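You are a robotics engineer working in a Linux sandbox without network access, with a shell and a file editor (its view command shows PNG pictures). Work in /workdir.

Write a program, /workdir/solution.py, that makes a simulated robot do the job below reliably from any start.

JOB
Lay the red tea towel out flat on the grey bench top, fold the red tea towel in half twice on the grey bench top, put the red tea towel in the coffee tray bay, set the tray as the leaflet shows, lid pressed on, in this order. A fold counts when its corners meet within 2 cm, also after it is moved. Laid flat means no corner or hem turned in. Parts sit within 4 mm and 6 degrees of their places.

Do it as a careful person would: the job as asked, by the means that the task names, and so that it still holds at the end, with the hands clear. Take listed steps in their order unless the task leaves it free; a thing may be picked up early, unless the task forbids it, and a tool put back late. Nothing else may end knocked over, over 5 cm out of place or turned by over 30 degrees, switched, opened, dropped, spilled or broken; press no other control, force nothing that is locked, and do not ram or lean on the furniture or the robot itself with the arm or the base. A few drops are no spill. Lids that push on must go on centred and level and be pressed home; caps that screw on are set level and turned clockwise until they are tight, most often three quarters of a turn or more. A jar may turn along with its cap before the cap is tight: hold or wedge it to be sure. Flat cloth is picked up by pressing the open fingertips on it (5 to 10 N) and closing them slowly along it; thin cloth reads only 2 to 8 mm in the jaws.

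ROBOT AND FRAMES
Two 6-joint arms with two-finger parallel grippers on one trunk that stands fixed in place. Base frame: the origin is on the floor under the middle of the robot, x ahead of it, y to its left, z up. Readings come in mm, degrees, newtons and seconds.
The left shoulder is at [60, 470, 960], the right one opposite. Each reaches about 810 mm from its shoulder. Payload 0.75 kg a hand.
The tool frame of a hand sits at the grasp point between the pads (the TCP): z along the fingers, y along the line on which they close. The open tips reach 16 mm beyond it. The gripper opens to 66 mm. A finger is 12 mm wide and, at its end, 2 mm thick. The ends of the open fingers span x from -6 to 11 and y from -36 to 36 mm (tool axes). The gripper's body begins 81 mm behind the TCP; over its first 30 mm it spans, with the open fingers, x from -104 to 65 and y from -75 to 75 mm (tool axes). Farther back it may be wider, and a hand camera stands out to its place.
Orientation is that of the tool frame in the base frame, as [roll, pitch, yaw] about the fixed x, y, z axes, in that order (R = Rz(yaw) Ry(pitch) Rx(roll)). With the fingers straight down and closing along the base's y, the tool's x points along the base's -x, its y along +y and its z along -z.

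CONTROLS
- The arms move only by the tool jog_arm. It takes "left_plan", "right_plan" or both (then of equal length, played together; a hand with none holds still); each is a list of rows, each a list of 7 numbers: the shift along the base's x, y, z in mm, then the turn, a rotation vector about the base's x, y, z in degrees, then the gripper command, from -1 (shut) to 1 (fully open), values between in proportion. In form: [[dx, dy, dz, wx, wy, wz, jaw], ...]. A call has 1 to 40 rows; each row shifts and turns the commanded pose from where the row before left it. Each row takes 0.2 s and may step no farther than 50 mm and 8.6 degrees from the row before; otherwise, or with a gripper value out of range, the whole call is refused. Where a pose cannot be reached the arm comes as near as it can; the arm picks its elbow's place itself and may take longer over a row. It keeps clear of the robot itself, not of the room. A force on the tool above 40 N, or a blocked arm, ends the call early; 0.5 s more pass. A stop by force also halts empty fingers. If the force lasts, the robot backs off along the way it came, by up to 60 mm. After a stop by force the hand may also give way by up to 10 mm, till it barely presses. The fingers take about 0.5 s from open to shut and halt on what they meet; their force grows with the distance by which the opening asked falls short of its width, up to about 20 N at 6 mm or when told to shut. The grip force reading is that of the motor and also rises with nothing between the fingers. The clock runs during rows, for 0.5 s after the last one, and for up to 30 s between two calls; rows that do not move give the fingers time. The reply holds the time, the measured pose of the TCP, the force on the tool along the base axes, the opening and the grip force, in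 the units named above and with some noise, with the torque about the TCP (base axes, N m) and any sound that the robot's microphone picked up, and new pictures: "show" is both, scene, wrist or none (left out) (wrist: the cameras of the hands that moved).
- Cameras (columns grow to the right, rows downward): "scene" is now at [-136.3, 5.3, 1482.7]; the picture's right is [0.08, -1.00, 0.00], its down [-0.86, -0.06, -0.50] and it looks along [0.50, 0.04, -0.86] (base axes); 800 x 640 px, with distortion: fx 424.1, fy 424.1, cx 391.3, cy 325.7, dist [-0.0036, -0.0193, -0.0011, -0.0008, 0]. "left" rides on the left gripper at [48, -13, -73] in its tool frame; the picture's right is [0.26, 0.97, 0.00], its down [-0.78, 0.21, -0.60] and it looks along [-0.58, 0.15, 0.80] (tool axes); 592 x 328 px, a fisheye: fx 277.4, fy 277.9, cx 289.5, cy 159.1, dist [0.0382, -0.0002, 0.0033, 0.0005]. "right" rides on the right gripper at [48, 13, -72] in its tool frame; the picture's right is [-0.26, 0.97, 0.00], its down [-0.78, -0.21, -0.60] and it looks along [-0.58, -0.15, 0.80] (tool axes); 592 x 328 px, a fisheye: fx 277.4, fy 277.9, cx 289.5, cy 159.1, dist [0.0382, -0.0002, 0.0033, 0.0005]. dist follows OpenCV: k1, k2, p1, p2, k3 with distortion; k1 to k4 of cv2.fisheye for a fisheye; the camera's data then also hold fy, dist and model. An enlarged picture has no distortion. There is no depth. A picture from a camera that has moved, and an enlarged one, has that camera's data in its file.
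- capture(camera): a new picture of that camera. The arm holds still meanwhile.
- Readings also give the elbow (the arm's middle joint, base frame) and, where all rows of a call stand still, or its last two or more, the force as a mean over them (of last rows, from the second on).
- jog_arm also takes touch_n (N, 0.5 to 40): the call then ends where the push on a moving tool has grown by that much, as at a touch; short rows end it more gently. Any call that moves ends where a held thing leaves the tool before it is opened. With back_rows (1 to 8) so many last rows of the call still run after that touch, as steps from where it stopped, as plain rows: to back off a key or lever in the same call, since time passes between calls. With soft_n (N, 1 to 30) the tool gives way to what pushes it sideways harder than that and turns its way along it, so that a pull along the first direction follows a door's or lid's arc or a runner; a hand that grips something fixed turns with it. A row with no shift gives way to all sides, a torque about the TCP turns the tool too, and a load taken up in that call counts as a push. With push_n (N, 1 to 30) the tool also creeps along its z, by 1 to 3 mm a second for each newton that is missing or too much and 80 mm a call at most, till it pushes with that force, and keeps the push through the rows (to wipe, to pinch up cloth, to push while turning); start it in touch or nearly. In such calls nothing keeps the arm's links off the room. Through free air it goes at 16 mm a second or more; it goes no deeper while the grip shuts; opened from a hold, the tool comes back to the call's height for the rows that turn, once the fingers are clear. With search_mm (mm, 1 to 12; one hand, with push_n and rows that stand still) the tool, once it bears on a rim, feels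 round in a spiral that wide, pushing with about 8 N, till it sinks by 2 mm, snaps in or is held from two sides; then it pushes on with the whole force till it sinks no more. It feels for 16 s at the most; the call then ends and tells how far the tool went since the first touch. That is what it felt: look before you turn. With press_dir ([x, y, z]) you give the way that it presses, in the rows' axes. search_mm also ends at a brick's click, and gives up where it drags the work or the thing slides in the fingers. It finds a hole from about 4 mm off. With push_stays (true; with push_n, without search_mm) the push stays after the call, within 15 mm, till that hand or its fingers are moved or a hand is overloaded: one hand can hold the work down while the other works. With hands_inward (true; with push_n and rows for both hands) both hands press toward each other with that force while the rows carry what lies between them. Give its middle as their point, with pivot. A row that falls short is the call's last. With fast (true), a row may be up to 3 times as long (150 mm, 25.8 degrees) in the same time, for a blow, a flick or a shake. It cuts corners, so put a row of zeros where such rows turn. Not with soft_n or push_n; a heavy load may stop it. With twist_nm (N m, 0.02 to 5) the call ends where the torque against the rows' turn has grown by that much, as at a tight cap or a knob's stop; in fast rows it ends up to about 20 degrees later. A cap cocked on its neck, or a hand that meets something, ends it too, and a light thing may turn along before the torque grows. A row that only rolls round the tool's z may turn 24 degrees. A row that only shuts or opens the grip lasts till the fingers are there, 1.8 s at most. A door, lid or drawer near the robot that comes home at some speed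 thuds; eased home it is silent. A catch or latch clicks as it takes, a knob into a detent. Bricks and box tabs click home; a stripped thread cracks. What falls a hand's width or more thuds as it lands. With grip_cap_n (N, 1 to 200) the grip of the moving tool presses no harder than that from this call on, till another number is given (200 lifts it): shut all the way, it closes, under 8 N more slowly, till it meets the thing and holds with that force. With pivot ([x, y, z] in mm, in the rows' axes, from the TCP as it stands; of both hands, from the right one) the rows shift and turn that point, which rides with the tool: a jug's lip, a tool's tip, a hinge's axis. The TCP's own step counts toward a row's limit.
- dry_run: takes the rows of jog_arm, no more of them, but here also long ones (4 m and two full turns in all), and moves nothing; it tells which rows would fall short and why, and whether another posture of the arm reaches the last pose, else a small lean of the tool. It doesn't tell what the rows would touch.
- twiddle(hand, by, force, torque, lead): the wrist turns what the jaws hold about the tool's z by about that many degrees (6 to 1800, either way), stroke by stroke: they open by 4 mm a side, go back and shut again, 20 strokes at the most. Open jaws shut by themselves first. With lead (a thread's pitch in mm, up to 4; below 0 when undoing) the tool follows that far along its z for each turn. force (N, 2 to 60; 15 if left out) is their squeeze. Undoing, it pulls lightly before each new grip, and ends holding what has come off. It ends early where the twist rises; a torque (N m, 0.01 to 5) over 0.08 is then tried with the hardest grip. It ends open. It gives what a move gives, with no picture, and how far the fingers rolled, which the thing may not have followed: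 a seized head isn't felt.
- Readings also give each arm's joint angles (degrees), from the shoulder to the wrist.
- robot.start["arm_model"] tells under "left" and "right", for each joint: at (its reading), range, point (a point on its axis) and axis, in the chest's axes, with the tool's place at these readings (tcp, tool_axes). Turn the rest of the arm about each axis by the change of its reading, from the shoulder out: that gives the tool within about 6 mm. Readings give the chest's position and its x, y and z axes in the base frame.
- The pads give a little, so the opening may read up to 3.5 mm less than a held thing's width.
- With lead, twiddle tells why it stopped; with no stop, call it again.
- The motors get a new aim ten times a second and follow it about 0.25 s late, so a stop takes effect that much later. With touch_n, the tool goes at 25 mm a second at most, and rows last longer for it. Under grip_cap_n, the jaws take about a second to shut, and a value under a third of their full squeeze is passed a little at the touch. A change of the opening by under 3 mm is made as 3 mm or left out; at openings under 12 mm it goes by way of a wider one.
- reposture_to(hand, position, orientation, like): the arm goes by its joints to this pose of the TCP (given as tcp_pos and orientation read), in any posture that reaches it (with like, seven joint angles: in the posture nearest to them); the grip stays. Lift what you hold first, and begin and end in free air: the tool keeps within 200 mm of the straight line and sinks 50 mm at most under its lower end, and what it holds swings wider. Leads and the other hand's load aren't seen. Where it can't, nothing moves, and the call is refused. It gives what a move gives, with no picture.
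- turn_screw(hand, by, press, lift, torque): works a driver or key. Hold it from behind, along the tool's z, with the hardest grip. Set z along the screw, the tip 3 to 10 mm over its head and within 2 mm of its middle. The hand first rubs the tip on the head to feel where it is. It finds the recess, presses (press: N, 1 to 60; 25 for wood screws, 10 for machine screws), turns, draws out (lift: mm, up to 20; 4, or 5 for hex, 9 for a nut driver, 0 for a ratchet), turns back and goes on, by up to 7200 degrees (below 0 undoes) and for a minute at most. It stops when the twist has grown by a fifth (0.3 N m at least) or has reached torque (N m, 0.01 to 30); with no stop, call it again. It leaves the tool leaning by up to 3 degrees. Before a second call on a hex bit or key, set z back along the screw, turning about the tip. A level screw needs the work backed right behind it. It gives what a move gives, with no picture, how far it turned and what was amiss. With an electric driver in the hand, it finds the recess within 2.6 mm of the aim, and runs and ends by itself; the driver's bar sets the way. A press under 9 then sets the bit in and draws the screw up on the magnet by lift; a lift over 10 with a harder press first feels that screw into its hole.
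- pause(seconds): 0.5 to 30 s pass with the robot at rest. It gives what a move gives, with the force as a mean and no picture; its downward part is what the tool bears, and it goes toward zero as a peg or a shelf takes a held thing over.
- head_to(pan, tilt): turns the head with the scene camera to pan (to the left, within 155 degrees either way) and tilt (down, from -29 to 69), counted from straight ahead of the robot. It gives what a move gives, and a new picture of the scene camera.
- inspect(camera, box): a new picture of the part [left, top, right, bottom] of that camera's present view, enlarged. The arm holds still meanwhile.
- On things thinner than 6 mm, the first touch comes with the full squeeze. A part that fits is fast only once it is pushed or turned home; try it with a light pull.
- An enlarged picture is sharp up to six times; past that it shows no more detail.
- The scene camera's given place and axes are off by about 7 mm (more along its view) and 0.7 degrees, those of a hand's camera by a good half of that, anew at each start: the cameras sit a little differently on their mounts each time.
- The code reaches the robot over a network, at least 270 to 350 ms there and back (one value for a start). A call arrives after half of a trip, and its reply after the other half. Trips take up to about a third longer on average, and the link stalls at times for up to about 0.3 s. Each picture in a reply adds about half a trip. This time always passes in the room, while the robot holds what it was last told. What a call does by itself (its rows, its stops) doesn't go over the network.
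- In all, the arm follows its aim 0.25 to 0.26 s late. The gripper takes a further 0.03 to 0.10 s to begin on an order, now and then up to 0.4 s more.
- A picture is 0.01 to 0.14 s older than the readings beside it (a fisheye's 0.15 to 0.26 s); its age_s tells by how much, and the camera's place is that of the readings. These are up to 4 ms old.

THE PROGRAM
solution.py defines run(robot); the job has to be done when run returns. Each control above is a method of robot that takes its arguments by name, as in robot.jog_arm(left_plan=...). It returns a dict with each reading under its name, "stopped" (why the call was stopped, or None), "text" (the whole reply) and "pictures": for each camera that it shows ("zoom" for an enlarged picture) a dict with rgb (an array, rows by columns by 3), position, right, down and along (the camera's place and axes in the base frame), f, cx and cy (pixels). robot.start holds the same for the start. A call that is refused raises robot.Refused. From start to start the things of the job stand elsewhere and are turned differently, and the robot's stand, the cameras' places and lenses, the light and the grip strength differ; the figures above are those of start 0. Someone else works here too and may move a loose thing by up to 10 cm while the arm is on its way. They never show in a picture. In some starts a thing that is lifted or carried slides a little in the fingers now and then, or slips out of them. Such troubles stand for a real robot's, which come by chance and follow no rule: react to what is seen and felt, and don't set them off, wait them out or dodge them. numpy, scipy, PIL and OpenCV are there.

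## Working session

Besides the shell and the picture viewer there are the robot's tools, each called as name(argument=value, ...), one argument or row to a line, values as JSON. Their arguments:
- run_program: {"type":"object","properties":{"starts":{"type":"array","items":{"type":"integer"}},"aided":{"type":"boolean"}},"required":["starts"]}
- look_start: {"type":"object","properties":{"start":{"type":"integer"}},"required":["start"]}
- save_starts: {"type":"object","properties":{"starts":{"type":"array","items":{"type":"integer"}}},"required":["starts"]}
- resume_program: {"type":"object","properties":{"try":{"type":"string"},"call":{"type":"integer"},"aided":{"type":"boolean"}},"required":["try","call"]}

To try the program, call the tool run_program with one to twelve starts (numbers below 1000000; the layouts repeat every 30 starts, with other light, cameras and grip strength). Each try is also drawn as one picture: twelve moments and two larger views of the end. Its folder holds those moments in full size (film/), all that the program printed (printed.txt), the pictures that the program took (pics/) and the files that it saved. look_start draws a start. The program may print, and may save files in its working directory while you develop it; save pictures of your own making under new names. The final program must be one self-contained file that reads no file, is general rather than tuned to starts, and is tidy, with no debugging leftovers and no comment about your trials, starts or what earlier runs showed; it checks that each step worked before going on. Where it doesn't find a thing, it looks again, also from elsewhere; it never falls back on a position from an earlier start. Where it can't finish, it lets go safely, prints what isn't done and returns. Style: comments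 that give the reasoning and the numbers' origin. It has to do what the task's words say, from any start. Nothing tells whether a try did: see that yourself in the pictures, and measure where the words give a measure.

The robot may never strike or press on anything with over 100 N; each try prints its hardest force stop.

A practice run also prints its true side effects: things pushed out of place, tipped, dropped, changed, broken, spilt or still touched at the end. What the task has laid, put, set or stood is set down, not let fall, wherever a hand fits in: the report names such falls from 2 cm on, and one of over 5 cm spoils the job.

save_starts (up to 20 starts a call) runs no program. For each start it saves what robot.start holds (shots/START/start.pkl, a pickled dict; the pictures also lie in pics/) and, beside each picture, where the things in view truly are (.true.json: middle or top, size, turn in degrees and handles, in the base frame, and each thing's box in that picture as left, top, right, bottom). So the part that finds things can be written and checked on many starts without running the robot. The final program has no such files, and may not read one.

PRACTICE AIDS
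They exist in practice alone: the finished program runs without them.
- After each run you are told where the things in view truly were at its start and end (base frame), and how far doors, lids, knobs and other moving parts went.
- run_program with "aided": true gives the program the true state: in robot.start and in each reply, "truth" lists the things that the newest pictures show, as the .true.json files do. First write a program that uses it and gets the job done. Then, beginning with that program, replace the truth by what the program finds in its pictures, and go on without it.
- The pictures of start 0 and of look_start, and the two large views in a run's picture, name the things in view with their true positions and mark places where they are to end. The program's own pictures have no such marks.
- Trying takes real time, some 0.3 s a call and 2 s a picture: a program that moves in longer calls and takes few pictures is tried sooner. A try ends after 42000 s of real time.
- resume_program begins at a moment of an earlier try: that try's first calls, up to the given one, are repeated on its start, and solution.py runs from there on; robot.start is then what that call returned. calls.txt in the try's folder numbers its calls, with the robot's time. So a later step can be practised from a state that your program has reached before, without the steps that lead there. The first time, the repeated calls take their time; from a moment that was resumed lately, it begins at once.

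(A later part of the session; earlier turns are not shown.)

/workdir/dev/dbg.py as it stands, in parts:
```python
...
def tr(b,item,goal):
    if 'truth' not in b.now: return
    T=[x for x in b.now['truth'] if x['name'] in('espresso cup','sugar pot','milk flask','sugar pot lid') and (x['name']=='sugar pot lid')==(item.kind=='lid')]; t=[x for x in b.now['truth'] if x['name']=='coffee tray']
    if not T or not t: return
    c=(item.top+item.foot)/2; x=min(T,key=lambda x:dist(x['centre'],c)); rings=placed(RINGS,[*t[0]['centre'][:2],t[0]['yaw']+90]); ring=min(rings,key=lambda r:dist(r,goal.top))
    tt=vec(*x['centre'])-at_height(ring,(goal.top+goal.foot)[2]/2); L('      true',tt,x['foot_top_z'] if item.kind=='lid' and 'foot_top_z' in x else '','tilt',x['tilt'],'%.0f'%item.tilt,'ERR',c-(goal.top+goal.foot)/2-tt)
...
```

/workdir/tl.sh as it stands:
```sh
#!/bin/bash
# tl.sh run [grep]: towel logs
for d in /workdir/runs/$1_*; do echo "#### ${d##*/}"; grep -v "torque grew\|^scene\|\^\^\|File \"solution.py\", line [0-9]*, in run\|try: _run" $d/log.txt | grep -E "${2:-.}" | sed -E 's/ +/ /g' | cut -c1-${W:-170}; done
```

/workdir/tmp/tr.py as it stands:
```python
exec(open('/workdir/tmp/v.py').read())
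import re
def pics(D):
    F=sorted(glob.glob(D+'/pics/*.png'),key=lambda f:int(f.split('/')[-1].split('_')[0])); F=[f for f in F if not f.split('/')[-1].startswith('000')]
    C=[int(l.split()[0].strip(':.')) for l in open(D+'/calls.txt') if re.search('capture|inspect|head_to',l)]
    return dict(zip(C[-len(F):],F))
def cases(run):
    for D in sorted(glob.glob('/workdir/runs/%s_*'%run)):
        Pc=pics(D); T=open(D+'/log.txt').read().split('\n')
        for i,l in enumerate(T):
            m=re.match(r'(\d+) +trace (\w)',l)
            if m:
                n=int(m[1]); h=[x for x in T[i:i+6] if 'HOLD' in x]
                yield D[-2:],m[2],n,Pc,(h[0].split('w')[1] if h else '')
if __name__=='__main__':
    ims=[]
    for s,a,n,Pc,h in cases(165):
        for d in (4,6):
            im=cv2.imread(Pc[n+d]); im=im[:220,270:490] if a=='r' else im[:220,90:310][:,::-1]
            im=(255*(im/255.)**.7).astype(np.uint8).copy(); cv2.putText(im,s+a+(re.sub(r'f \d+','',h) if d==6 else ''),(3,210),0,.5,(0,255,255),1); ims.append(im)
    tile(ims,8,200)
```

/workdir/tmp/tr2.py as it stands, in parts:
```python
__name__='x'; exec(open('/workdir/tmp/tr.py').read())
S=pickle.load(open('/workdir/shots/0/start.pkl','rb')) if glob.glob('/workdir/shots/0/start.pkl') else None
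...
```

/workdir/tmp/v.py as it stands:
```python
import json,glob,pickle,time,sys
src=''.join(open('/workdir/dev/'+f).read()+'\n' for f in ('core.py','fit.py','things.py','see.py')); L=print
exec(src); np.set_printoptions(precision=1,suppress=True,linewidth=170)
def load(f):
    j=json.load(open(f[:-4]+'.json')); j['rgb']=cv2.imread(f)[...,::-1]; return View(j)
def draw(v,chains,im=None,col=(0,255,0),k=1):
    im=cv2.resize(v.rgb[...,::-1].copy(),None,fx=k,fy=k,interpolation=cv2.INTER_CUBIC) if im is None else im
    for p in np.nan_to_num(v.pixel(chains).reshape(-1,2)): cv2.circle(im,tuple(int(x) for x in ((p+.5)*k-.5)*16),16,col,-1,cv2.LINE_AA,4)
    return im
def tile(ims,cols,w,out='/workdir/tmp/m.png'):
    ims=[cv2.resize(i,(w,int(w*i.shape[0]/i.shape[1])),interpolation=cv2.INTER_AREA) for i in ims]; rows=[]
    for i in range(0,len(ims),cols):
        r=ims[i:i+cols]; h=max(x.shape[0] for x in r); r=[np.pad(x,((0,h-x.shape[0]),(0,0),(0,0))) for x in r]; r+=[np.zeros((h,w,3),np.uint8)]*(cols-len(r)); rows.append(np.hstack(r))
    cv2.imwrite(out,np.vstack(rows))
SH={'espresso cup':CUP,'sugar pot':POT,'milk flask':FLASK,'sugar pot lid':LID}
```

run_program(
  starts=[23,24,25,26,27,28,29,30,31,38,40,41],
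  aided=true,
)

```text
start 23: the program ran to its end; ended at 687 s after 369 calls; force stops 0; side effects: ct towel is still touched; picture: runs/166_start23/film.png
truly, at the start (base frame, mm): red tea towel middle [402.0, 314.0, 762.0], its own corners [[451.0, 376.0, 741.0], [490.0, 273.0, 763.0], [409.0, 289.0, 778.0], [356.0, 415.0, 741.0]], 22% lying open; grey bench top top [625.0, 10.0, 740.0], turned -90.0 degrees; coffee tray bay top [445.0, -17.0, 745.0], turned -90.0 degrees; espresso cup middle [315.0, -348.0, 777.0], turned -90.0 degrees; espresso cup middle [399.0, -348.0, 777.0], turned -90.0 degrees; espresso cup middle [315.0, -432.0, 777.0], turned -90.0 degrees; espresso cup middle [399.0, -432.0, 777.0], turned -90.0 degrees; sugar pot middle [470.0, -338.0, 779.0], turned -109.0 degrees; milk flask middle [565.0, -348.0, 786.0], turned -90.0 degrees; sugar pot lid middle [578.0, -430.0, 762.0], turned 41.0 degrees; coffee tray middle [445.0, -100.0, 755.0], turned -90.0 degrees; crockery board middle [435.0, -390.0, 744.0], turned -90.0 degrees; leaflet middle [762.0, -191.0, 873.0], turned -88.0 degrees
truly, at the end (base frame, mm): red tea towel middle [506.0, -12.0, 744.0], its own corners [[596.0, 225.0, 741.0], [345.0, -38.0, 753.0], [536.0, -260.0, 743.0], [389.0, 37.0, 741.0]], 58% lying open; grey bench top top [625.0, 10.0, 740.0], turned -90.0 degrees; coffee tray bay top [433.0, 522.0, 745.0], turned -91.0 degrees; espresso cup middle [315.0, -348.0, 777.0], turned -90.0 degrees; espresso cup middle [399.0, -348.0, 777.0], turned -90.0 degrees; espresso cup middle [315.0, -432.0, 777.0], turned -90.0 degrees; espresso cup middle [399.0, -432.0, 777.0], turned -90.0 degrees; sugar pot middle [470.0, -338.0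, 779.0], turned -109.0 degrees; milk flask middle [565.0, -348.0, 786.0], turned -90.0 degrees; sugar pot lid middle [578.0, -430.0, 762.0], turned 41.0 degrees; crockery board middle [435.0, -390.0, 744.0], turned -90.0 degrees; leaflet middle [762.0, -191.0, 873.0], turned -88.0 degrees; coffee tray middle [431.0, 439.0, 755.0], turned -91.0 degrees

start 24: the program ran to its end; ended at 951 s after 537 calls; force stops 0; side effects: ct towel is still touched; picture: runs/166_start24/film.png
truly, at the start (base frame, mm): red tea towel middle [351.0, 340.0, 760.0], its own corners [[351.0, 416.0, 741.0], [458.0, 342.0, 771.0], [360.0, 194.0, 741.0], [285.0, 406.0, 742.0]], 29% lying open; grey bench top top [575.0, 60.0, 740.0], turned -90.0 degrees; coffee tray bay top [395.0, 33.0, 745.0], turned -90.0 degrees; espresso cup middle [273.0, -290.0, 777.0], turned -89.0 degrees; espresso cup middle [358.0, -332.0, 777.0], turned 0.0 degrees; espresso cup middle [274.0, -374.0, 777.0], turned -89.0 degrees; espresso cup middle [355.0, -418.0, 775.0], turned -156.0 degrees; sugar pot middle [441.0, -288.0, 779.0], turned -89.0 degrees; milk flask middle [516.0, -338.0, 786.0], turned -51.0 degrees; sugar pot lid middle [442.0, -372.0, 762.0], turned -89.0 degrees; coffee tray middle [395.0, -50.0, 755.0], turned -90.0 degrees; crockery board middle [394.0, -330.0, 744.0], turned -89.0 degrees; leaflet middle [705.0, -130.0, 873.0], turned -90.0 degrees
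truly, at the end (base frame, mm): red tea towel middle [472.0, 24.0, 745.0], its own corners [[406.0, 214.0, 784.0], [378.0, -162.0, 774.0], [594.0, -184.0, 747.0], [615.0, 199.0, 742.0]], 77% lying open; grey bench top top [575.0, 60.0, 740.0], turned -90.0 degrees; coffee tray bay top [400.0, 588.0, 745.0], turned -91.0 degrees; espresso cup middle [273.0, -290.0, 777.0], turned -89.0 degrees; espresso cup middle [358.0, -332.0, 777.0], turned 0.0 degrees; espresso cup middle [274.0, -374.0, 777.0], turned -89.0 degrees; espresso cup middle [355.0, -418.0, 775.0], turned -156.0 degrees; sugar pot middle [441.0, -288.0, 779.0], turned -89.0 degrees; milk flask middle [516.0, -338.0, 786.0], turned -51.0 degrees; sugar pot lid middle [442.0, -372.0, 762.0], turned -89.0 degrees; crockery board middle [394.0, -330.0, 744.0], turned -89.0 degrees; leaflet middle [705.0, -130.0, 873.0], turned -90.0 degrees; coffee tray middle [399.0, 504.0, 755.0], turned -91.0 degrees

start 25: the program ran to its end; ended at 646 s after 343 calls; force stops 0; side effects: ct towel is still touched; picture: runs/166_start25/film.png
truly, at the start (base frame, mm): red tea towel middle [525.0, 385.0, 763.0], its own corners [[554.0, 440.0, 753.0], [624.0, 331.0, 764.0], [534.0, 353.0, 789.0], [464.0, 463.0, 741.0]], 26% lying open; grey bench top top [675.0, 60.0, 740.0], turned -90.0 degrees; coffee tray bay top [495.0, 33.0, 745.0], turned -90.0 degrees; espresso cup middle [365.0, -298.0, 777.0], turned -90.0 degrees; espresso cup middle [449.0, -337.0, 777.0], turned -70.0 degrees; espresso cup middle [394.0, -430.0, 774.0], turned 12.0 degrees; espresso cup middle [632.0, -386.0, 777.0], turned 153.0 degrees; sugar pot middle [533.0, -298.0, 779.0], turned -90.0 degrees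; milk flask middle [670.0, -305.0, 782.0], turned -6.0 degrees; sugar pot lid middle [533.0, -382.0, 762.0], turned -90.0 degrees; coffee tray middle [495.0, -50.0, 755.0], turned -90.0 degrees; crockery board middle [485.0, -340.0, 744.0], turned -90.0 degrees
truly, at the end (base frame, mm): red tea towel middle [314.0, 225.0, 887.0], its own corners [[310.0, 282.0, 1121.0], [263.0, 261.0, 773.0], [255.0, 220.0, 685.0], [350.0, 295.0, 842.0]], 9% lying open; grey bench top top [675.0, 60.0, 740.0], turned -90.0 degrees; coffee tray bay top [485.0, 557.0, 745.0], turned -95.0 degrees; espresso cup middle [365.0, -298.0, 777.0], turned -90.0 degrees; espresso cup middle [449.0, -337.0, 777.0], turned -70.0 degrees; espresso cup middle [394.0, -430.0, 774.0], turned 12.0 degrees; espresso cup middle [632.0, -386.0, 777.0], turned 153.0 degrees; sugar pot middle [533.0, -298.0, 779.0], turned -90.0 degrees; milk flask middle [670.0, -305.0, 782.0], turned -6.0 degrees; sugar pot lid middle [533.0, -382.0, 762.0], turned -90.0 degrees; coffee tray middle [477.0, 474.0, 755.0], turned -95.0 degrees
truly, parts that move: brown carton left bottom flap turns from 90 (shut) to 0 (open) degrees: 0 at the start, 0 to 0 on the way, 0 at the end; brown carton front bottom flap turns from 90 (shut) to 0 (open) degrees: 0 at the start, 0 to 0 on the way, 0 at the end; brown carton back bottom flap turns from 90 (shut) to 0 (open) degrees: 0 at the start, 0 to 0 on the way, 0 at the end; brown carton right bottom flap turns from 90 (shut) to 0 (open) degrees: -0 at the start, -0 to -0 on the way, -0 at the end

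start 26: the program ran to its end; ended at 1148 s after 571 calls; force stops 0; side effects: none; picture: runs/166_start26/film.png
truly, at the start (base frame, mm): red tea towel middle [454.0, 261.0, 761.0], its own corners [[445.0, 329.0, 741.0], [549.0, 266.0, 748.0], [446.0, 202.0, 794.0], [331.0, 311.0, 741.0]], 27% lying open; grey bench top top [625.0, -40.0, 740.0], turned -90.0 degrees; coffee tray bay top [445.0, -67.0, 745.0], turned -90.0 degrees; espresso cup middle [315.0, -398.0, 777.0], turned -90.0 degrees; espresso cup middle [395.0, -411.0, 777.0], turned 120.0 degrees; espresso cup middle [322.0, -505.0, 777.0], turned -94.0 degrees; espresso cup middle [404.0, -502.0, 777.0], turned 109.0 degrees; sugar pot middle [483.0, -398.0, 779.0], turned -90.0 degrees; milk flask middle [619.0, -444.0, 782.0], turned -147.0 degrees; sugar pot lid middle [495.0, -480.0, 762.0], turned -91.0 degrees; coffee tray middle [445.0, -150.0, 755.0], turned -90.0 degrees; crockery board middle [435.0, -440.0, 744.0], turned -90.0 degrees
truly, at the end (base frame, mm): red tea towel middle [441.0, 443.0, 755.0], its own corners [[517.0, 363.0, 782.0], [497.0, 369.0, 783.0], [513.0, 369.0, 780.0], [514.0, 364.0, 785.0]], 23% lying open; grey bench top top [625.0, -40.0, 740.0], turned -90.0 degrees; coffee tray bay top [453.0, 464.0, 745.0], turned -87.0 degrees; espresso cup middle [315.0, -398.0, 777.0], turned -90.0 degrees; espresso cup middle [395.0, -411.0, 777.0], turned 120.0 degrees; espresso cup middle [322.0, -505.0, 777.0], turned -94.0 degrees; espresso cup middle [404.0, -502.0, 777.0], turned 109.0 degrees; sugar pot middle [483.0, -398.0, 779.0], turned -90.0 degrees; milk flask middle [619.0, -444.0, 782.0], turned -147.0 degrees; sugar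 pot lid middle [495.0, -480.0, 762.0], turned -91.0 degrees; crockery board middle [435.0, -440.0, 744.0], turned -90.0 degrees; coffee tray middle [458.0, 381.0, 755.0], turned -87.0 degrees

start 27: the program ran to its end; ended at 1126 s after 605 calls; force stops 0; side effects: none; picture: runs/166_start27/film.png
truly, at the start (base frame, mm): red tea towel middle [461.0, 323.0, 764.0], its own corners [[463.0, 369.0, 741.0], [558.0, 223.0, 741.0], [488.0, 284.0, 767.0], [409.0, 405.0, 741.0]], 23% lying open; grey bench top top [625.0, 60.0, 740.0], turned -90.0 degrees; coffee tray bay top [445.0, 33.0, 745.0], turned -90.0 degrees; espresso cup middle [315.0, -295.0, 777.0], turned -90.0 degrees; espresso cup middle [399.0, -294.0, 777.0], turned -90.0 degrees; espresso cup middle [315.0, -379.0, 777.0], turned -90.0 degrees; espresso cup middle [398.0, -405.0, 777.0], turned 94.0 degrees; sugar pot middle [483.0, -294.0, 779.0], turned -90.0 degrees; milk flask middle [614.0, -339.0, 783.0], turned 3.0 degrees; sugar pot lid middle [504.0, -375.0, 762.0], turned 52.0 degrees; coffee tray middle [445.0, -50.0, 755.0], turned -90.0 degrees; crockery board middle [435.0, -336.0, 744.0], turned -90.0 degrees
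truly, at the end (base frame, mm): red tea towel middle [379.0, -47.0, 747.0], its own corners [[495.0, -33.0, 749.0], [496.0, -34.0, 744.0], [497.0, -34.0, 746.0], [411.0, -44.0, 743.0]], 26% lying open; grey bench top top [625.0, 60.0, 740.0], turned -90.0 degrees; coffee tray bay top [456.0, 583.0, 745.0], turned -87.0 degrees; espresso cup middle [315.0, -295.0, 777.0], turned -90.0 degrees; espresso cup middle [399.0, -294.0, 777.0], turned -90.0 degrees; espresso cup middle [315.0, -379.0, 777.0], turned -90.0 degrees; espresso cup middle [398.0, -405.0, 777.0], turned 94.0 degrees; sugar pot middle [483.0, -294.0, 779.0], turned -90.0 degrees; milk flask middle [614.0, -339.0, 783.0], turned 3.0 degrees; sugar pot lid middle [504.0, -375.0, 762.0], turned 52.0 degrees; coffee tray middle [460.0, 500.0, 755.0], turned -87.0 degrees

start 28: the program ran to its end; ended at 765 s after 381 calls; force stops 1, the hardest at 43 N; side effects: none; picture: runs/166_start28/film.png
truly, at the start (base frame, mm): red tea towel middle [343.0, 387.0, 764.0], its own corners [[367.0, 442.0, 755.0], [430.0, 369.0, 765.0], [353.0, 371.0, 776.0], [287.0, 465.0, 741.0]], 21% lying open; grey bench top top [575.0, 60.0, 740.0], turned -90.0 degrees; coffee tray bay top [395.0, 33.0, 745.0], turned -90.0 degrees; espresso cup middle [269.0, -290.0, 777.0], turned -92.0 degrees; espresso cup middle [353.0, -294.0, 777.0], turned -92.0 degrees; espresso cup middle [256.0, -401.0, 777.0], turned -100.0 degrees; espresso cup middle [348.0, -422.0, 775.0], turned -163.0 degrees; sugar pot middle [436.0, -297.0, 779.0], turned -92.0 degrees; milk flask middle [543.0, -320.0, 786.0], turned 133.0 degrees; sugar pot lid middle [448.0, -397.0, 762.0], turned -36.0 degrees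; coffee tray middle [395.0, -50.0, 755.0], turned -90.0 degrees; crockery board middle [387.0, -337.0, 744.0], turned -92.0 degrees
truly, at the end (base frame, mm): red tea towel middle [447.0, 181.0, 744.0], its own corners [[467.0, 72.0, 743.0], [460.0, 60.0, 744.0], [450.0, 66.0, 743.0], [462.0, 66.0, 741.0]], 28% lying open; grey bench top top [575.0, 60.0, 740.0], turned -90.0 degrees; coffee tray bay top [392.0, 582.0, 745.0], turned -94.0 degrees; espresso cup middle [269.0, -290.0, 777.0], turned -92.0 degrees; espresso cup middle [353.0, -294.0, 777.0], turned -92.0 degrees; espresso cup middle [256.0, -401.0, 777.0], turned -100.0 degrees; espresso cup middle [348.0, -422.0, 775.0], turned -163.0 degrees; sugar pot middle [436.0, -297.0, 779.0], turned -92.0 degrees; milk flask middle [543.0, -320.0, 786.0], turned 133.0 degrees; sugar pot lid middle [448.0, -397.0, 762.0], turned -36.0 degrees; coffee tray middle [386.0, 499.0, 755.0], turned -94.0 degrees

start 29: the program ran to its end; ended at 760 s after 387 calls; force stops 0; side effects: ct towel is still touched; picture: runs/166_start29/film.png
truly, at the start (base frame, mm): red tea towel middle [382.0, 379.0, 760.0], its own corners [[415.0, 416.0, 746.0], [463.0, 334.0, 746.0], [392.0, 335.0, 783.0], [290.0, 462.0, 741.0]], 26% lying open; grey bench top top [575.0, 110.0, 740.0], turned -90.0 degrees; coffee tray bay top [395.0, 83.0, 745.0], turned -90.0 degrees; espresso cup middle [267.0, -253.0, 777.0], turned -87.0 degrees; espresso cup middle [350.0, -249.0, 777.0], turned -87.0 degrees; espresso cup middle [270.0, -337.0, 777.0], turned -87.0 degrees; espresso cup middle [347.0, -354.0, 777.0], turned -119.0 degrees; sugar pot middle [434.0, -245.0, 779.0], turned -87.0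 degrees; milk flask middle [537.0, -247.0, 786.0], turned -136.0 degrees; sugar pot lid middle [465.0, -332.0, 762.0], turned -15.0 degrees; coffee tray middle [395.0, 0.0, 755.0], turned -90.0 degrees; crockery board middle [388.0, -289.0, 744.0], turned -87.0 degrees
truly, at the end (base frame, mm): red tea towel middle [493.0, 68.0, 749.0], its own corners [[333.0, 225.0, 743.0], [425.0, -49.0, 743.0], [567.0, -111.0, 743.0], [567.0, 256.0, 764.0]], 68% lying open; grey bench top top [575.0, 110.0, 740.0], turned -90.0 degrees; coffee tray bay top [412.0, 624.0, 745.0], turned -83.0 degrees; espresso cup middle [267.0, -253.0, 777.0], turned -87.0 degrees; espresso cup middle [350.0, -249.0, 777.0], turned -87.0 degrees; espresso cup middle [270.0, -337.0, 777.0], turned -87.0 degrees; espresso cup middle [347.0, -354.0, 777.0], turned -119.0 degrees; sugar pot middle [434.0, -245.0, 779.0], turned -87.0 degrees; milk flask middle [537.0, -247.0, 786.0], turned -136.0 degrees; sugar pot lid middle [465.0, -332.0, 762.0], turned -15.0 degrees; leaflet middle [708.0, -79.0, 873.0], turned -90.0 degrees; crockery board middle [388.0, -289.0, 744.0], turned -87.0 degrees

start 30: the program ran to its end; ended at 740 s after 404 calls; force stops 0; side effects: none; picture: runs/166_start30/film.png
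truly, at the start (base frame, mm): red tea towel middle [454.0, 464.0, 760.0], its own corners [[468.0, 531.0, 741.0], [540.0, 422.0, 748.0], [477.0, 410.0, 784.0], [369.0, 550.0, 741.0]], 27% lying open; grey bench top top [625.0, 160.0, 740.0], turned -90.0 degrees; coffee tray bay top [445.0, 133.0, 745.0], turned -90.0 degrees; espresso cup middle [314.0, -205.0, 777.0], turned -88.0 degrees; espresso cup middle [398.0, -202.0, 777.0], turned -88.0 degrees; espresso cup middle [584.0, -310.0, 777.0], turned 0.0 degrees; espresso cup middle [396.0, -332.0, 775.0], turned -52.0 degrees; sugar pot middle [482.0, -199.0, 779.0], turned -88.0 degrees; milk flask middle [617.0, -209.0, 782.0], turned -23.0 degrees; sugar pot lid middle [485.0, -283.0, 762.0], turned -88.0 degrees; coffee tray middle [445.0, 50.0, 755.0], turned -90.0 degrees; crockery board middle [436.0, -243.0, 744.0], turned -88.0 degrees
truly, at the end (base frame, mm): red tea towel middle [409.0, 125.0, 743.0], its own corners [[420.0, -73.0, 748.0], [428.0, 320.0, 746.0], [477.0, 318.0, 742.0], [472.0, -67.0, 741.0]], 45% lying open; grey bench top top [625.0, 160.0, 740.0], turned -90.0 degrees; coffee tray bay top [440.0, 672.0, 745.0], turned -95.0 degrees; espresso cup middle [314.0, -205.0, 777.0], turned -88.0 degrees; espresso cup middle [398.0, -202.0, 777.0], turned -88.0 degrees; espresso cup middle [584.0, -310.0, 777.0], turned 0.0 degrees; espresso cup middle [396.0, -332.0, 775.0], turned -52.0 degrees; sugar pot middle [482.0, -199.0, 779.0], turned -88.0 degrees; milk flask middle [617.0, -209.0, 782.0], turned -23.0 degrees; sugar pot lid middle [485.0, -283.0, 762.0], turned -88.0 degrees; coffee tray middle [432.0, 588.0, 755.0], turned -95.0 degrees

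start 31: the program ran to its end; ended at 856 s after 440 calls; force stops 0; side effects: none; picture: runs/166_start31/film.png
truly, at the start (base frame, mm): red tea towel middle [506.0, 326.0, 760.0], its own corners [[509.0, 397.0, 745.0], [605.0, 336.0, 757.0], [520.0, 271.0, 787.0], [401.0, 370.0, 741.0]], 27% lying open; grey bench top top [675.0, 10.0, 740.0], turned -90.0 degrees; coffee tray bay top [495.0, -17.0, 745.0], turned -90.0 degrees; espresso cup middle [366.0, -399.0, 777.0], turned -55.0 degrees; espresso cup middle [449.0, -348.0, 777.0], turned -90.0 degrees; espresso cup middle [624.0, -481.0, 774.0], turned -118.0 degrees; espresso cup middle [449.0, -432.0, 777.0], turned -90.0 degrees; sugar pot middle [522.0, -352.0, 779.0], turned 76.0 degrees; milk flask middle [631.0, -339.0, 786.0], turned -46.0 degrees; sugar pot lid middle [533.0, -432.0, 762.0], turned -90.0 degrees; coffee tray middle [495.0, -100.0, 755.0], turned -90.0 degrees; crockery board middle [485.0, -390.0, 744.0], turned -90.0 degrees
truly, at the end (base frame, mm): red tea towel middle [438.0, -4.0, 743.0], its own corners [[498.0, 194.0, 747.0], [495.0, -194.0, 742.0], [497.0, -210.0, 742.0], [534.0, 171.0, 741.0]], 53% lying open; grey bench top top [675.0, 10.0, 740.0], turned -90.0 degrees; coffee tray bay top [491.0, 526.0, 745.0], turned -92.0 degrees; espresso cup middle [366.0, -399.0, 777.0], turned -55.0 degrees; espresso cup middle [449.0, -348.0, 777.0], turned -90.0 degrees; espresso cup middle [624.0, -481.0, 774.0], turned -118.0 degrees; espresso cup middle [449.0, -432.0, 777.0], turned -90.0 degrees; sugar pot middle [522.0, -352.0, 779.0], turned 76.0 degrees; milk flask middle [631.0, -339.0, 786.0], turned -46.0 degrees; sugar pot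 lid middle [533.0, -432.0, 762.0], turned -90.0 degrees; coffee tray middle [489.0, 443.0, 755.0], turned -92.0 degrees
truly, parts that move: brown carton left bottom flap turns from 90 (shut) to 0 (open) degrees: 0 at the start, 0 to 0 on the way, 0 at the end; brown carton front bottom flap turns from 90 (shut) to 0 (open) degrees: 0 at the start, 0 to 0 on the way, 0 at the end; brown carton back bottom flap turns from 90 (shut) to 0 (open) degrees: 0 at the start, 0 to 0 on the way, 0 at the end; brown carton right bottom flap turns from 90 (shut) to 0 (open) degrees: -0 at the start, -0 to -0 on the way, -0 at the end

start 38: the program ran to its end; ended at 845 s after 439 calls; force stops 0; side effects: ct towel is still touched; picture: runs/166_start38/film.png
truly, at the start (base frame, mm): red tea towel middle [406.0, 372.0, 760.0], its own corners [[417.0, 431.0, 741.0], [490.0, 313.0, 759.0], [400.0, 327.0, 794.0], [354.0, 485.0, 741.0]], 26% lying open; grey bench top top [625.0, 60.0, 740.0], turned -90.0 degrees; coffee tray bay top [445.0, 33.0, 745.0], turned -90.0 degrees; espresso cup middle [315.0, -298.0, 777.0], turned -90.0 degrees; espresso cup middle [402.0, -279.0, 777.0], turned -177.0 degrees; espresso cup middle [311.0, -395.0, 777.0], turned -123.0 degrees; espresso cup middle [399.0, -382.0, 777.0], turned -90.0 degrees; sugar pot middle [483.0, -298.0, 779.0], turned -90.0 degrees; milk flask middle [616.0, -301.0, 782.0], turned -84.0 degrees; sugar pot lid middle [546.0, -425.0, 760.0], turned -144.0 degrees; coffee tray middle [445.0, -50.0, 755.0], turned -90.0 degrees; crockery board middle [435.0, -340.0, 744.0], turned -90.0 degrees
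truly, at the end (base frame, mm): red tea towel middle [485.0, 13.0, 746.0], its own corners [[329.0, 178.0, 741.0], [345.0, -143.0, 749.0], [566.0, -182.0, 743.0], [557.0, 197.0, 764.0]], 80% lying open; grey bench top top [625.0, 60.0, 740.0], turned -90.0 degrees; coffee tray bay top [450.0, 574.0, 745.0], turned -89.0 degrees; espresso cup middle [315.0, -298.0, 777.0], turned -90.0 degrees; espresso cup middle [402.0, -279.0, 777.0], turned -177.0 degrees; espresso cup middle [311.0, -395.0, 777.0], turned -123.0 degrees; espresso cup middle [399.0, -382.0, 777.0], turned -90.0 degrees; sugar pot middle [483.0, -298.0, 779.0], turned -90.0 degrees; milk flask middle [616.0, -301.0, 782.0], turned -84.0 degrees; sugar pot lid middle [546.0, -425.0, 760.0], turned -144.0 degrees; crockery board middle [435.0, -340.0, 744.0], turned -90.0 degrees; leaflet middle [755.0, -130.0, 873.0], turned -90.0 degrees

start 40: the program ran to its end; ended at 677 s after 369 calls; force stops 0; side effects: ct towel is still touched; picture: runs/166_start40/film.png
truly, at the start (base frame, mm): red tea towel middle [483.0, 353.0, 762.0], its own corners [[497.0, 419.0, 754.0], [570.0, 294.0, 763.0], [440.0, 199.0, 741.0], [410.0, 477.0, 743.0]], 33% lying open; grey bench top top [625.0, 60.0, 740.0], turned -90.0 degrees; coffee tray bay top [445.0, 33.0, 745.0], turned -90.0 degrees; espresso cup middle [321.0, -307.0, 777.0], turned -89.0 degrees; espresso cup middle [405.0, -305.0, 777.0], turned -89.0 degrees; espresso cup middle [323.0, -391.0, 777.0], turned -89.0 degrees; espresso cup middle [407.0, -389.0, 777.0], turned -89.0 degrees; sugar pot middle [489.0, -303.0, 779.0], turned -89.0 degrees; milk flask middle [595.0, -293.0, 786.0], turned -53.0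 degrees; sugar pot lid middle [614.0, -390.0, 761.0], turned 87.0 degrees; coffee tray middle [445.0, -50.0, 755.0], turned -90.0 degrees; crockery board middle [442.0, -346.0, 744.0], turned -89.0 degrees
truly, at the end (base frame, mm): red tea towel middle [481.0, 21.0, 751.0], its own corners [[334.0, 181.0, 747.0], [361.0, -111.0, 741.0], [610.0, -171.0, 746.0], [563.0, 175.0, 741.0]], 74% lying open; grey bench top top [625.0, 60.0, 740.0], turned -90.0 degrees; coffee tray bay top [448.0, 579.0, 745.0], turned -89.0 degrees; espresso cup middle [321.0, -307.0, 777.0], turned -89.0 degrees; espresso cup middle [405.0, -305.0, 777.0], turned -89.0 degrees; espresso cup middle [323.0, -391.0, 777.0], turned -89.0 degrees; espresso cup middle [407.0, -389.0, 777.0], turned -89.0 degrees; sugar pot middle [489.0, -303.0, 779.0], turned -89.0 degrees; milk flask middle [595.0, -293.0, 786.0], turned -53.0 degrees; sugar pot lid middle [614.0, -390.0, 761.0], turned 87.0 degrees; crockery board middle [442.0, -346.0, 744.0], turned -89.0 degrees; leaflet middle [755.0, -130.0, 873.0], turned -90.0 degrees

start 41: the program ran to its end; ended at 923 s after 465 calls; force stops 0; side effects: none; picture: runs/166_start41/film.png
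truly, at the start (base frame, mm): red tea towel middle [463.0, 347.0, 761.0], its own corners [[455.0, 422.0, 741.0], [562.0, 357.0, 761.0], [490.0, 294.0, 781.0], [375.0, 415.0, 741.0]], 26% lying open; grey bench top top [625.0, 110.0, 740.0], turned -90.0 degrees; coffee tray bay top [445.0, 83.0, 745.0], turned -90.0 degrees; espresso cup middle [315.0, -248.0, 777.0], turned -90.0 degrees; espresso cup middle [399.0, -248.0, 777.0], turned -90.0 degrees; espresso cup middle [315.0, -332.0, 777.0], turned -90.0 degrees; espresso cup middle [399.0, -332.0, 777.0], turned -90.0 degrees; sugar pot middle [483.0, -248.0, 779.0], turned -90.0 degrees; milk flask middle [592.0, -292.0, 786.0], turned -24.0 degrees; sugar pot lid middle [475.0, -372.0, 761.0], turned -86.0 degrees; coffee tray middle [445.0, 0.0, 755.0], turned -90.0 degrees; crockery board middle [435.0, -290.0, 744.0], turned -90.0 degrees; leaflet middle [755.0, -80.0, 873.0], turned -90.0 degrees
truly, at the end (base frame, mm): red tea towel middle [478.0, 192.0, 747.0], its own corners [[489.0, 64.0, 743.0], [553.0, 276.0, 742.0], [451.0, 66.0, 742.0], [459.0, 58.0, 741.0]], 30% lying open; grey bench top top [625.0, 110.0, 740.0], turned -90.0 degrees; coffee tray bay top [447.0, 617.0, 745.0], turned -89.0 degrees; espresso cup middle [315.0, -248.0, 777.0], turned -90.0 degrees; espresso cup middle [399.0, -248.0, 777.0], turned -90.0 degrees; espresso cup middle [315.0, -332.0, 777.0], turned -90.0 degrees; espresso cup middle [399.0, -332.0, 777.0], turned -90.0 degrees; sugar pot middle [483.0, -248.0, 779.0], turned -90.0 degrees; milk flask middle [592.0, -292.0, 786.0], turned -24.0 degrees; sugar pot lid middle [475.0, -372.0, 761.0], turned -86.0 degrees; coffee tray middle [449.0, 534.0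, 755.0], turned -89.0 degrees
```

```bash
cd /workdir; W=105 ./tl.sh 166 "UNDONE|Error|FOLD2|BAY UV|CHECK|DIAGONAL"
```

```text
#### 166_start23
127 DIAGONAL 217.3
251 UNDONE a corner could not be scooped up
358 DIAGONAL 658.8
366 UNDONE no tip of the triangle lies free
#### 166_start24
85 DIAGONAL 153.3
209 UNDONE a corner could not be scooped up
268 DIAGONAL 482.7
294 UNDONE the towel left the fingers
360 DIAGONAL 631.0
534 UNDONE a corner could not be scooped up
#### 166_start25
78 DIAGONAL 144.0
288 UNDONE a corner could not be scooped up
337 DIAGONAL 627.0
340 UNDONE the towel left the fingers
#### 166_start26
101 DIAGONAL 186.3
138 UNDONE the near hem does not lie free
207 DIAGONAL 404.5
470 CHECK 2 2 n4 true 3 3 (4)
471 CHECK 1 0 n3 true 1 2 (3)
532 FOLD2 t=1044 UV (0 0 1) (-18 -12 6) (-10 -5 4) (-2 -4 3) top 21 MAX 22
533 CHECK 0 0 n13 true 18 12 (22)
570 BAY UV (5 -5 42) (-16 -3 43) (0 0 40) (2 -5 45) top 46 MAX 21
571 CHECK 28 18 n12 true 21 5 (21)
#### 166_start27
130 DIAGONAL 213.2
168 UNDONE the near hem does not lie free
268 DIAGONAL 467.3
276 UNDONE no tip of the triangle lies free
303 DIAGONAL 537.2
542 CHECK 1 4 n3 true 2 4 (5)
543 CHECK 4 4 n7 true 8 2 (17)
604 FOLD2 t=1124 UV (69 -49 9) (69 -51 4) (70 -51 6) (0 0 3) top 39 MAX 87
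605 CHECK 0 7 n7 true 70 51 (87)
#### 166_start28
89 DIAGONAL 160.7
240 CHECK 2 2 n3 true 5 6 (9)
241 CHECK 0 8 n3 true 2 11 (12)
301 FOLD2 t=578 UV (-1 8 3) (2 -6 3) (-8 -9 3) (0 0 1) top 21 MAX 18
302 CHECK 10 0 n9 true 11 17 (18)
375 UNDONE the cloth could not be pinched
#### 166_start29
112 DIAGONAL 204.3
220 UNDONE a corner could not be scooped up
279 DIAGONAL 535.5
384 UNDONE a corner could not be scooped up
#### 166_start30
110 DIAGONAL 184.2
146 UNDONE the near hem does not lie free
247 DIAGONAL 438.6
397 CHECK 2 48 n4 true 1 49 (49)
398 CHECK 2 53 n7 true 7 52 (53)
398 UNDONE strip
#### 166_start31
103 DIAGONAL 185.6
142 UNDONE the near hem does not lie free
213 DIAGONAL 410.9
433 CHECK 25 0 n23 true 20 38 (43)
434 CHECK 0 2 n5 true 16 3 (16)
434 UNDONE strip
#### 166_start38
78 DIAGONAL 149.6
229 UNDONE a corner could not be scooped up
282 DIAGONAL 534.5
290 UNDONE no tip of the triangle lies free
315 DIAGONAL 600.0
436 UNDONE a corner could not be scooped up
#### 166_start40
143 DIAGONAL 230.3
366 UNDONE a corner could not be scooped up
#### 166_start41
84 DIAGONAL 156.7
155 UNDONE the cloth could not be pinched
182 DIAGONAL 329.2
313 CHECK 0 0 n3 true 1 17 (17)
314 CHECK 1 4 n4 true 5 19 (20)
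375 FOLD2 t=724 UV (12 29 3) (-161 172 30) (-10 -3 2) (0 0 1) top 40 MAX 237
376 CHECK 14 3 n15 true 173 174 (237)
459 UNDONE the cloth could not be pinched
```

```bash
cd /workdir; W=125 ./tl.sh 166 "trace|SHEET|DRAGGED|HOLD . a[1-9]" | sed -E 's/floor [0-9]+ //; s/ top [0-9]+//; s/ f [0-9]+//' | awk '/####/{p=($2 ~ /start(23|24|25|29|38|40)/)} p'
```

```text
#### 166_start23
 HOLD r a22 d26 w 1.8 (19 0 1)
165 SHEET t=311 370,236,4 290,-153,9 582,-198,1 654,183,1 open 0.99
175 DRAGGED t=337 356,203,4 352,-193,3 634,-195,1 650,196,1 open 0.98
209 trace r [-13.1 -4.6] entry 120 off -13 end 23 32: 40,13 40,6 40,0 28,0
229 trace r [-2. 1.1] entry 119 off -14 end 23 31: 40,8 40,4 40,0 25,4
249 trace r [0. 0.] entry 118 off -13 end 23 32: 40,11 40,0 40,0 23,0
#### 166_start24
 HOLD l a22 d26 w 2.0 (30 8 -15)
122 SHEET t=240 358,-204,4 294,177,1 581,230,1 622,-147,44 open 0.96
132 DRAGGED t=265 330,-171,4 340,219,1 614,224,1 616,-164,21 open 0.94
167 trace r [-25. -29.] entry 107 off 8 end 5 45: 40,29 40,19 40,9 40,2 30,0 24,4
187 trace r [ -0. -17.] entry 125 off 7 end 28 24: 40,21 40,27 33,19 29,0
207 trace r [0. 0.] entry 124 off 8 end 28 27: 40,32 40,22 33,6 27,0
 HOLD r a22 d26 w 0.7 (7 -3 12)
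 HOLD l a22 d26 w 1.7 (16 -0 9)
397 SHEET t=717 289,212,6 368,-173,2 619,-145,25 582,238,2 open 0.92
407 DRAGGED t=742 344,219,7 330,-169,2 607,-194,7 616,196,2 open 0.93
441 trace r [-40.5 -30.4] entry 114 off 7 end 28 33: 40,18 40,25 33,15 29,0
461 trace r [-1. 3.] entry 111 off 5 end 30 21: 40,21 40,25 31,22 29,20
484 trace l [-29.3 -19.5] entry 283 off 12 end 10 51: 40,17 40,11 40,13 40,4 19,1
506 trace l [45.2 9.3] entry 292 off -15 end 10 48: 40,7 40,8 40,7 40,5 23,0
532 trace l [ 1.2 10. ] entry 303 off -14 end 14 46: 40,29 40,13 40,0 29,12 28,6 27,8 18,0
#### 166_start25
 HOLD l a22 d26 w 2.3 (34 6 -17)
117 SHEET t=231 608,200,8 552,-178,11 326,-180,1 323,209,1 open 0.88
127 DRAGGED t=256 642,209,9 590,-170,10 367,-174,1 370,220,1 open 0.86
160 trace r [-22.9 23.1] entry 89 off -8 end 23 29: 40,5 40,11 40,21 29,24
181 trace l [-32. 12.1] entry 317 off 22 end 23 33: 40,17 40,22 40,17 19,20
 HOLD l a15 d20 w 1.7 (3 1 22)
 HOLD r a23 d24 w 1.9 (21 -2 24)
200 SHEET t=391 312,208,1 309,-183,4 534,-189,2 538,203,11 open 0.87
210 DRAGGED t=415 371,217,1 370,-173,4 579,-174,3 553,213,11 open 0.78
242 trace r [-19.9 19.1] entry 93 off -8 end 36 30: 40,0 40,0 27,0
266 trace r [3. 6.] entry 87 off -12 end 25 47: 40,0 40,0 40,0 24,6 24,10 23,5
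286 trace r [1. 3.] entry 84 off -12 end 20 33: 40,0 40,0 40,0 27,0
#### 166_start29
 HOLD l a22 d26 w 1.8 (32 9 -5)
149 SHEET t=296 408,-177,6 296,202,1 585,262,9 544,-123,3 open 0.82
159 DRAGGED t=324 358,-124,8 366,270,1 659,242,7 504,-112,3 open 0.83
189 trace r [-20.9 27.1] entry 47 off 35 end 30 66: 16,6 12,17
204 trace r [-24. 14.1] entry 34 off 35 end 9 59: 10,0
218 trace r [40. 7.9] entry 26 off 35 end 1 59: 28,0
 HOLD l a22 d26 w 1.3 (23 2 22)
318 SHEET t=626 305,260,4 336,-132,6 556,-102,8 538,273,25 open 0.86
328 DRAGGED t=651 367,271,4 366,-125,6 577,-109,10 597,264,25 open 0.84
354 trace r [-16.2 28.9] entry 38 off 35 end 13 59: 7,0
368 trace r [34.9 16.3] entry 22 off 35 end -3 59: 13,0
382 trace r [17.9 13.1] entry 12 off 35 end -13 59: 0,0
#### 166_start38
 HOLD r a22 d26 w 1.6 (14 -1 22)
117 SHEET t=244 610,218,12 588,-169,2 294,-160,1 318,230,6 open 0.98
127 DRAGGED t=269 642,224,10 650,-164,2 355,-178,1 355,216,6 open 0.98
158 trace r [-17. -0.] entry 102 off -9 end 36 16: 40,17 40,22 26,23
181 trace l [-17. -11.] entry 294 off 8 end 10 21: 40,19 40,20 40,25 40,21 20,0
203 trace l [3. 5.] entry 298 off 5 end 10 34: 40,24 40,14 40,20 40,8 6,0
227 trace l [1. 1.] entry 300 off 11 end 7 43: 40,23 40,16 40,19 28,12 40,0 18,0
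 HOLD l a22 d26 w 1.1 (12 -1 9)
352 SHEET t=692 313,230,3 315,-159,12 536,-170,3 542,212,23 open 0.87
362 DRAGGED t=718 350,215,1 358,-174,12 578,-184,3 578,202,23 open 0.86
394 trace r [ -9.9 -18. ] entry 116 off -6 end 23 30: 40,14 40,21 40,1 22,0
414 trace r [-1. 3.] entry 113 off -5 end 23 28: 40,13 40,25 40,9 23,0
434 trace r [0. 0.] entry 112 off -5 end 31 27: 40,15 40,24 30,11 29,0
#### 166_start40
 HOLD r a22 d26 w 1.2 (22 10 10)
180 SHEET t=319 574,214,21 585,-173,1 288,-146,8 363,240,2 open 0.88
190 DRAGGED t=344 577,224,1 607,-165,1 351,-172,6 357,221,2 open 0.83
226 trace r [-32. -10.9] entry 104 off -22 end 29 19: 40,21 40,16 19,13 40,0 16,22
251 trace l [-18. -5.] entry 299 off 17 end 1 48: 40,25 40,14 40,15 40,11 34,0 26,0
275 trace l [39. 18.9] entry 318 off -10 end 24 47: 40,16 40,16 40,17 29,9 20,13 24,18
 HOLD l a3 d18 w 1.4 (-19 11 -1)
 HOLD r a28 d22 w 1.6 (16 1 33)
294 SHEET t=532 355,234,6 306,-157,1 601,-176,3 587,181,1 open 0.85
304 DRAGGED t=557 359,219,6 354,-175,1 649,-161,3 580,178,3 open 0.86
332 trace r [-23.7 13.5] entry 82 off -10 end 44 21: 40,1 22,0
348 trace r [ 5.3 13.9] entry 69 off -1 end 31 30: 40,2 25,2
364 trace r [11.1 2.8] entry 65 off 1 end 27 32: 40,0 25,0
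```

```bash
cd /workdir; cat > tmp/tt.py <<'E'
# tt.py RUNsS:call:count ... last pictures of traces, cropped
__name__='x'; exec(open('/workdir/tmp/tr.py').read())
ims=[]; N=int(sys.argv[1])
for a in sys.argv[2:]:
    d,n=a.split(':'); Pc=pics('/workdir/runs/'+d.replace('s','_start'))
    for c in [c for c in Pc if c<=int(n)][-N:]:
        im=cv2.imread(Pc[c]); im=im[:260,230:490] if 'right' in Pc[c] else im[:260,90:350][:,::-1]
        im=(255*(im/255.)**.7).astype(np.uint8).copy(); cv2.putText(im,d+' %d'%c,(3,250),0,.5,(0,255,255),1); ims.append(im)
tile(ims,N,min(260,1500//N))
E
python3 tmp/tt.py 7 166s23:209 166s24:207 166s25:242 166s38:181 166s38:414 166s40:251
```

```text
(no output)
```

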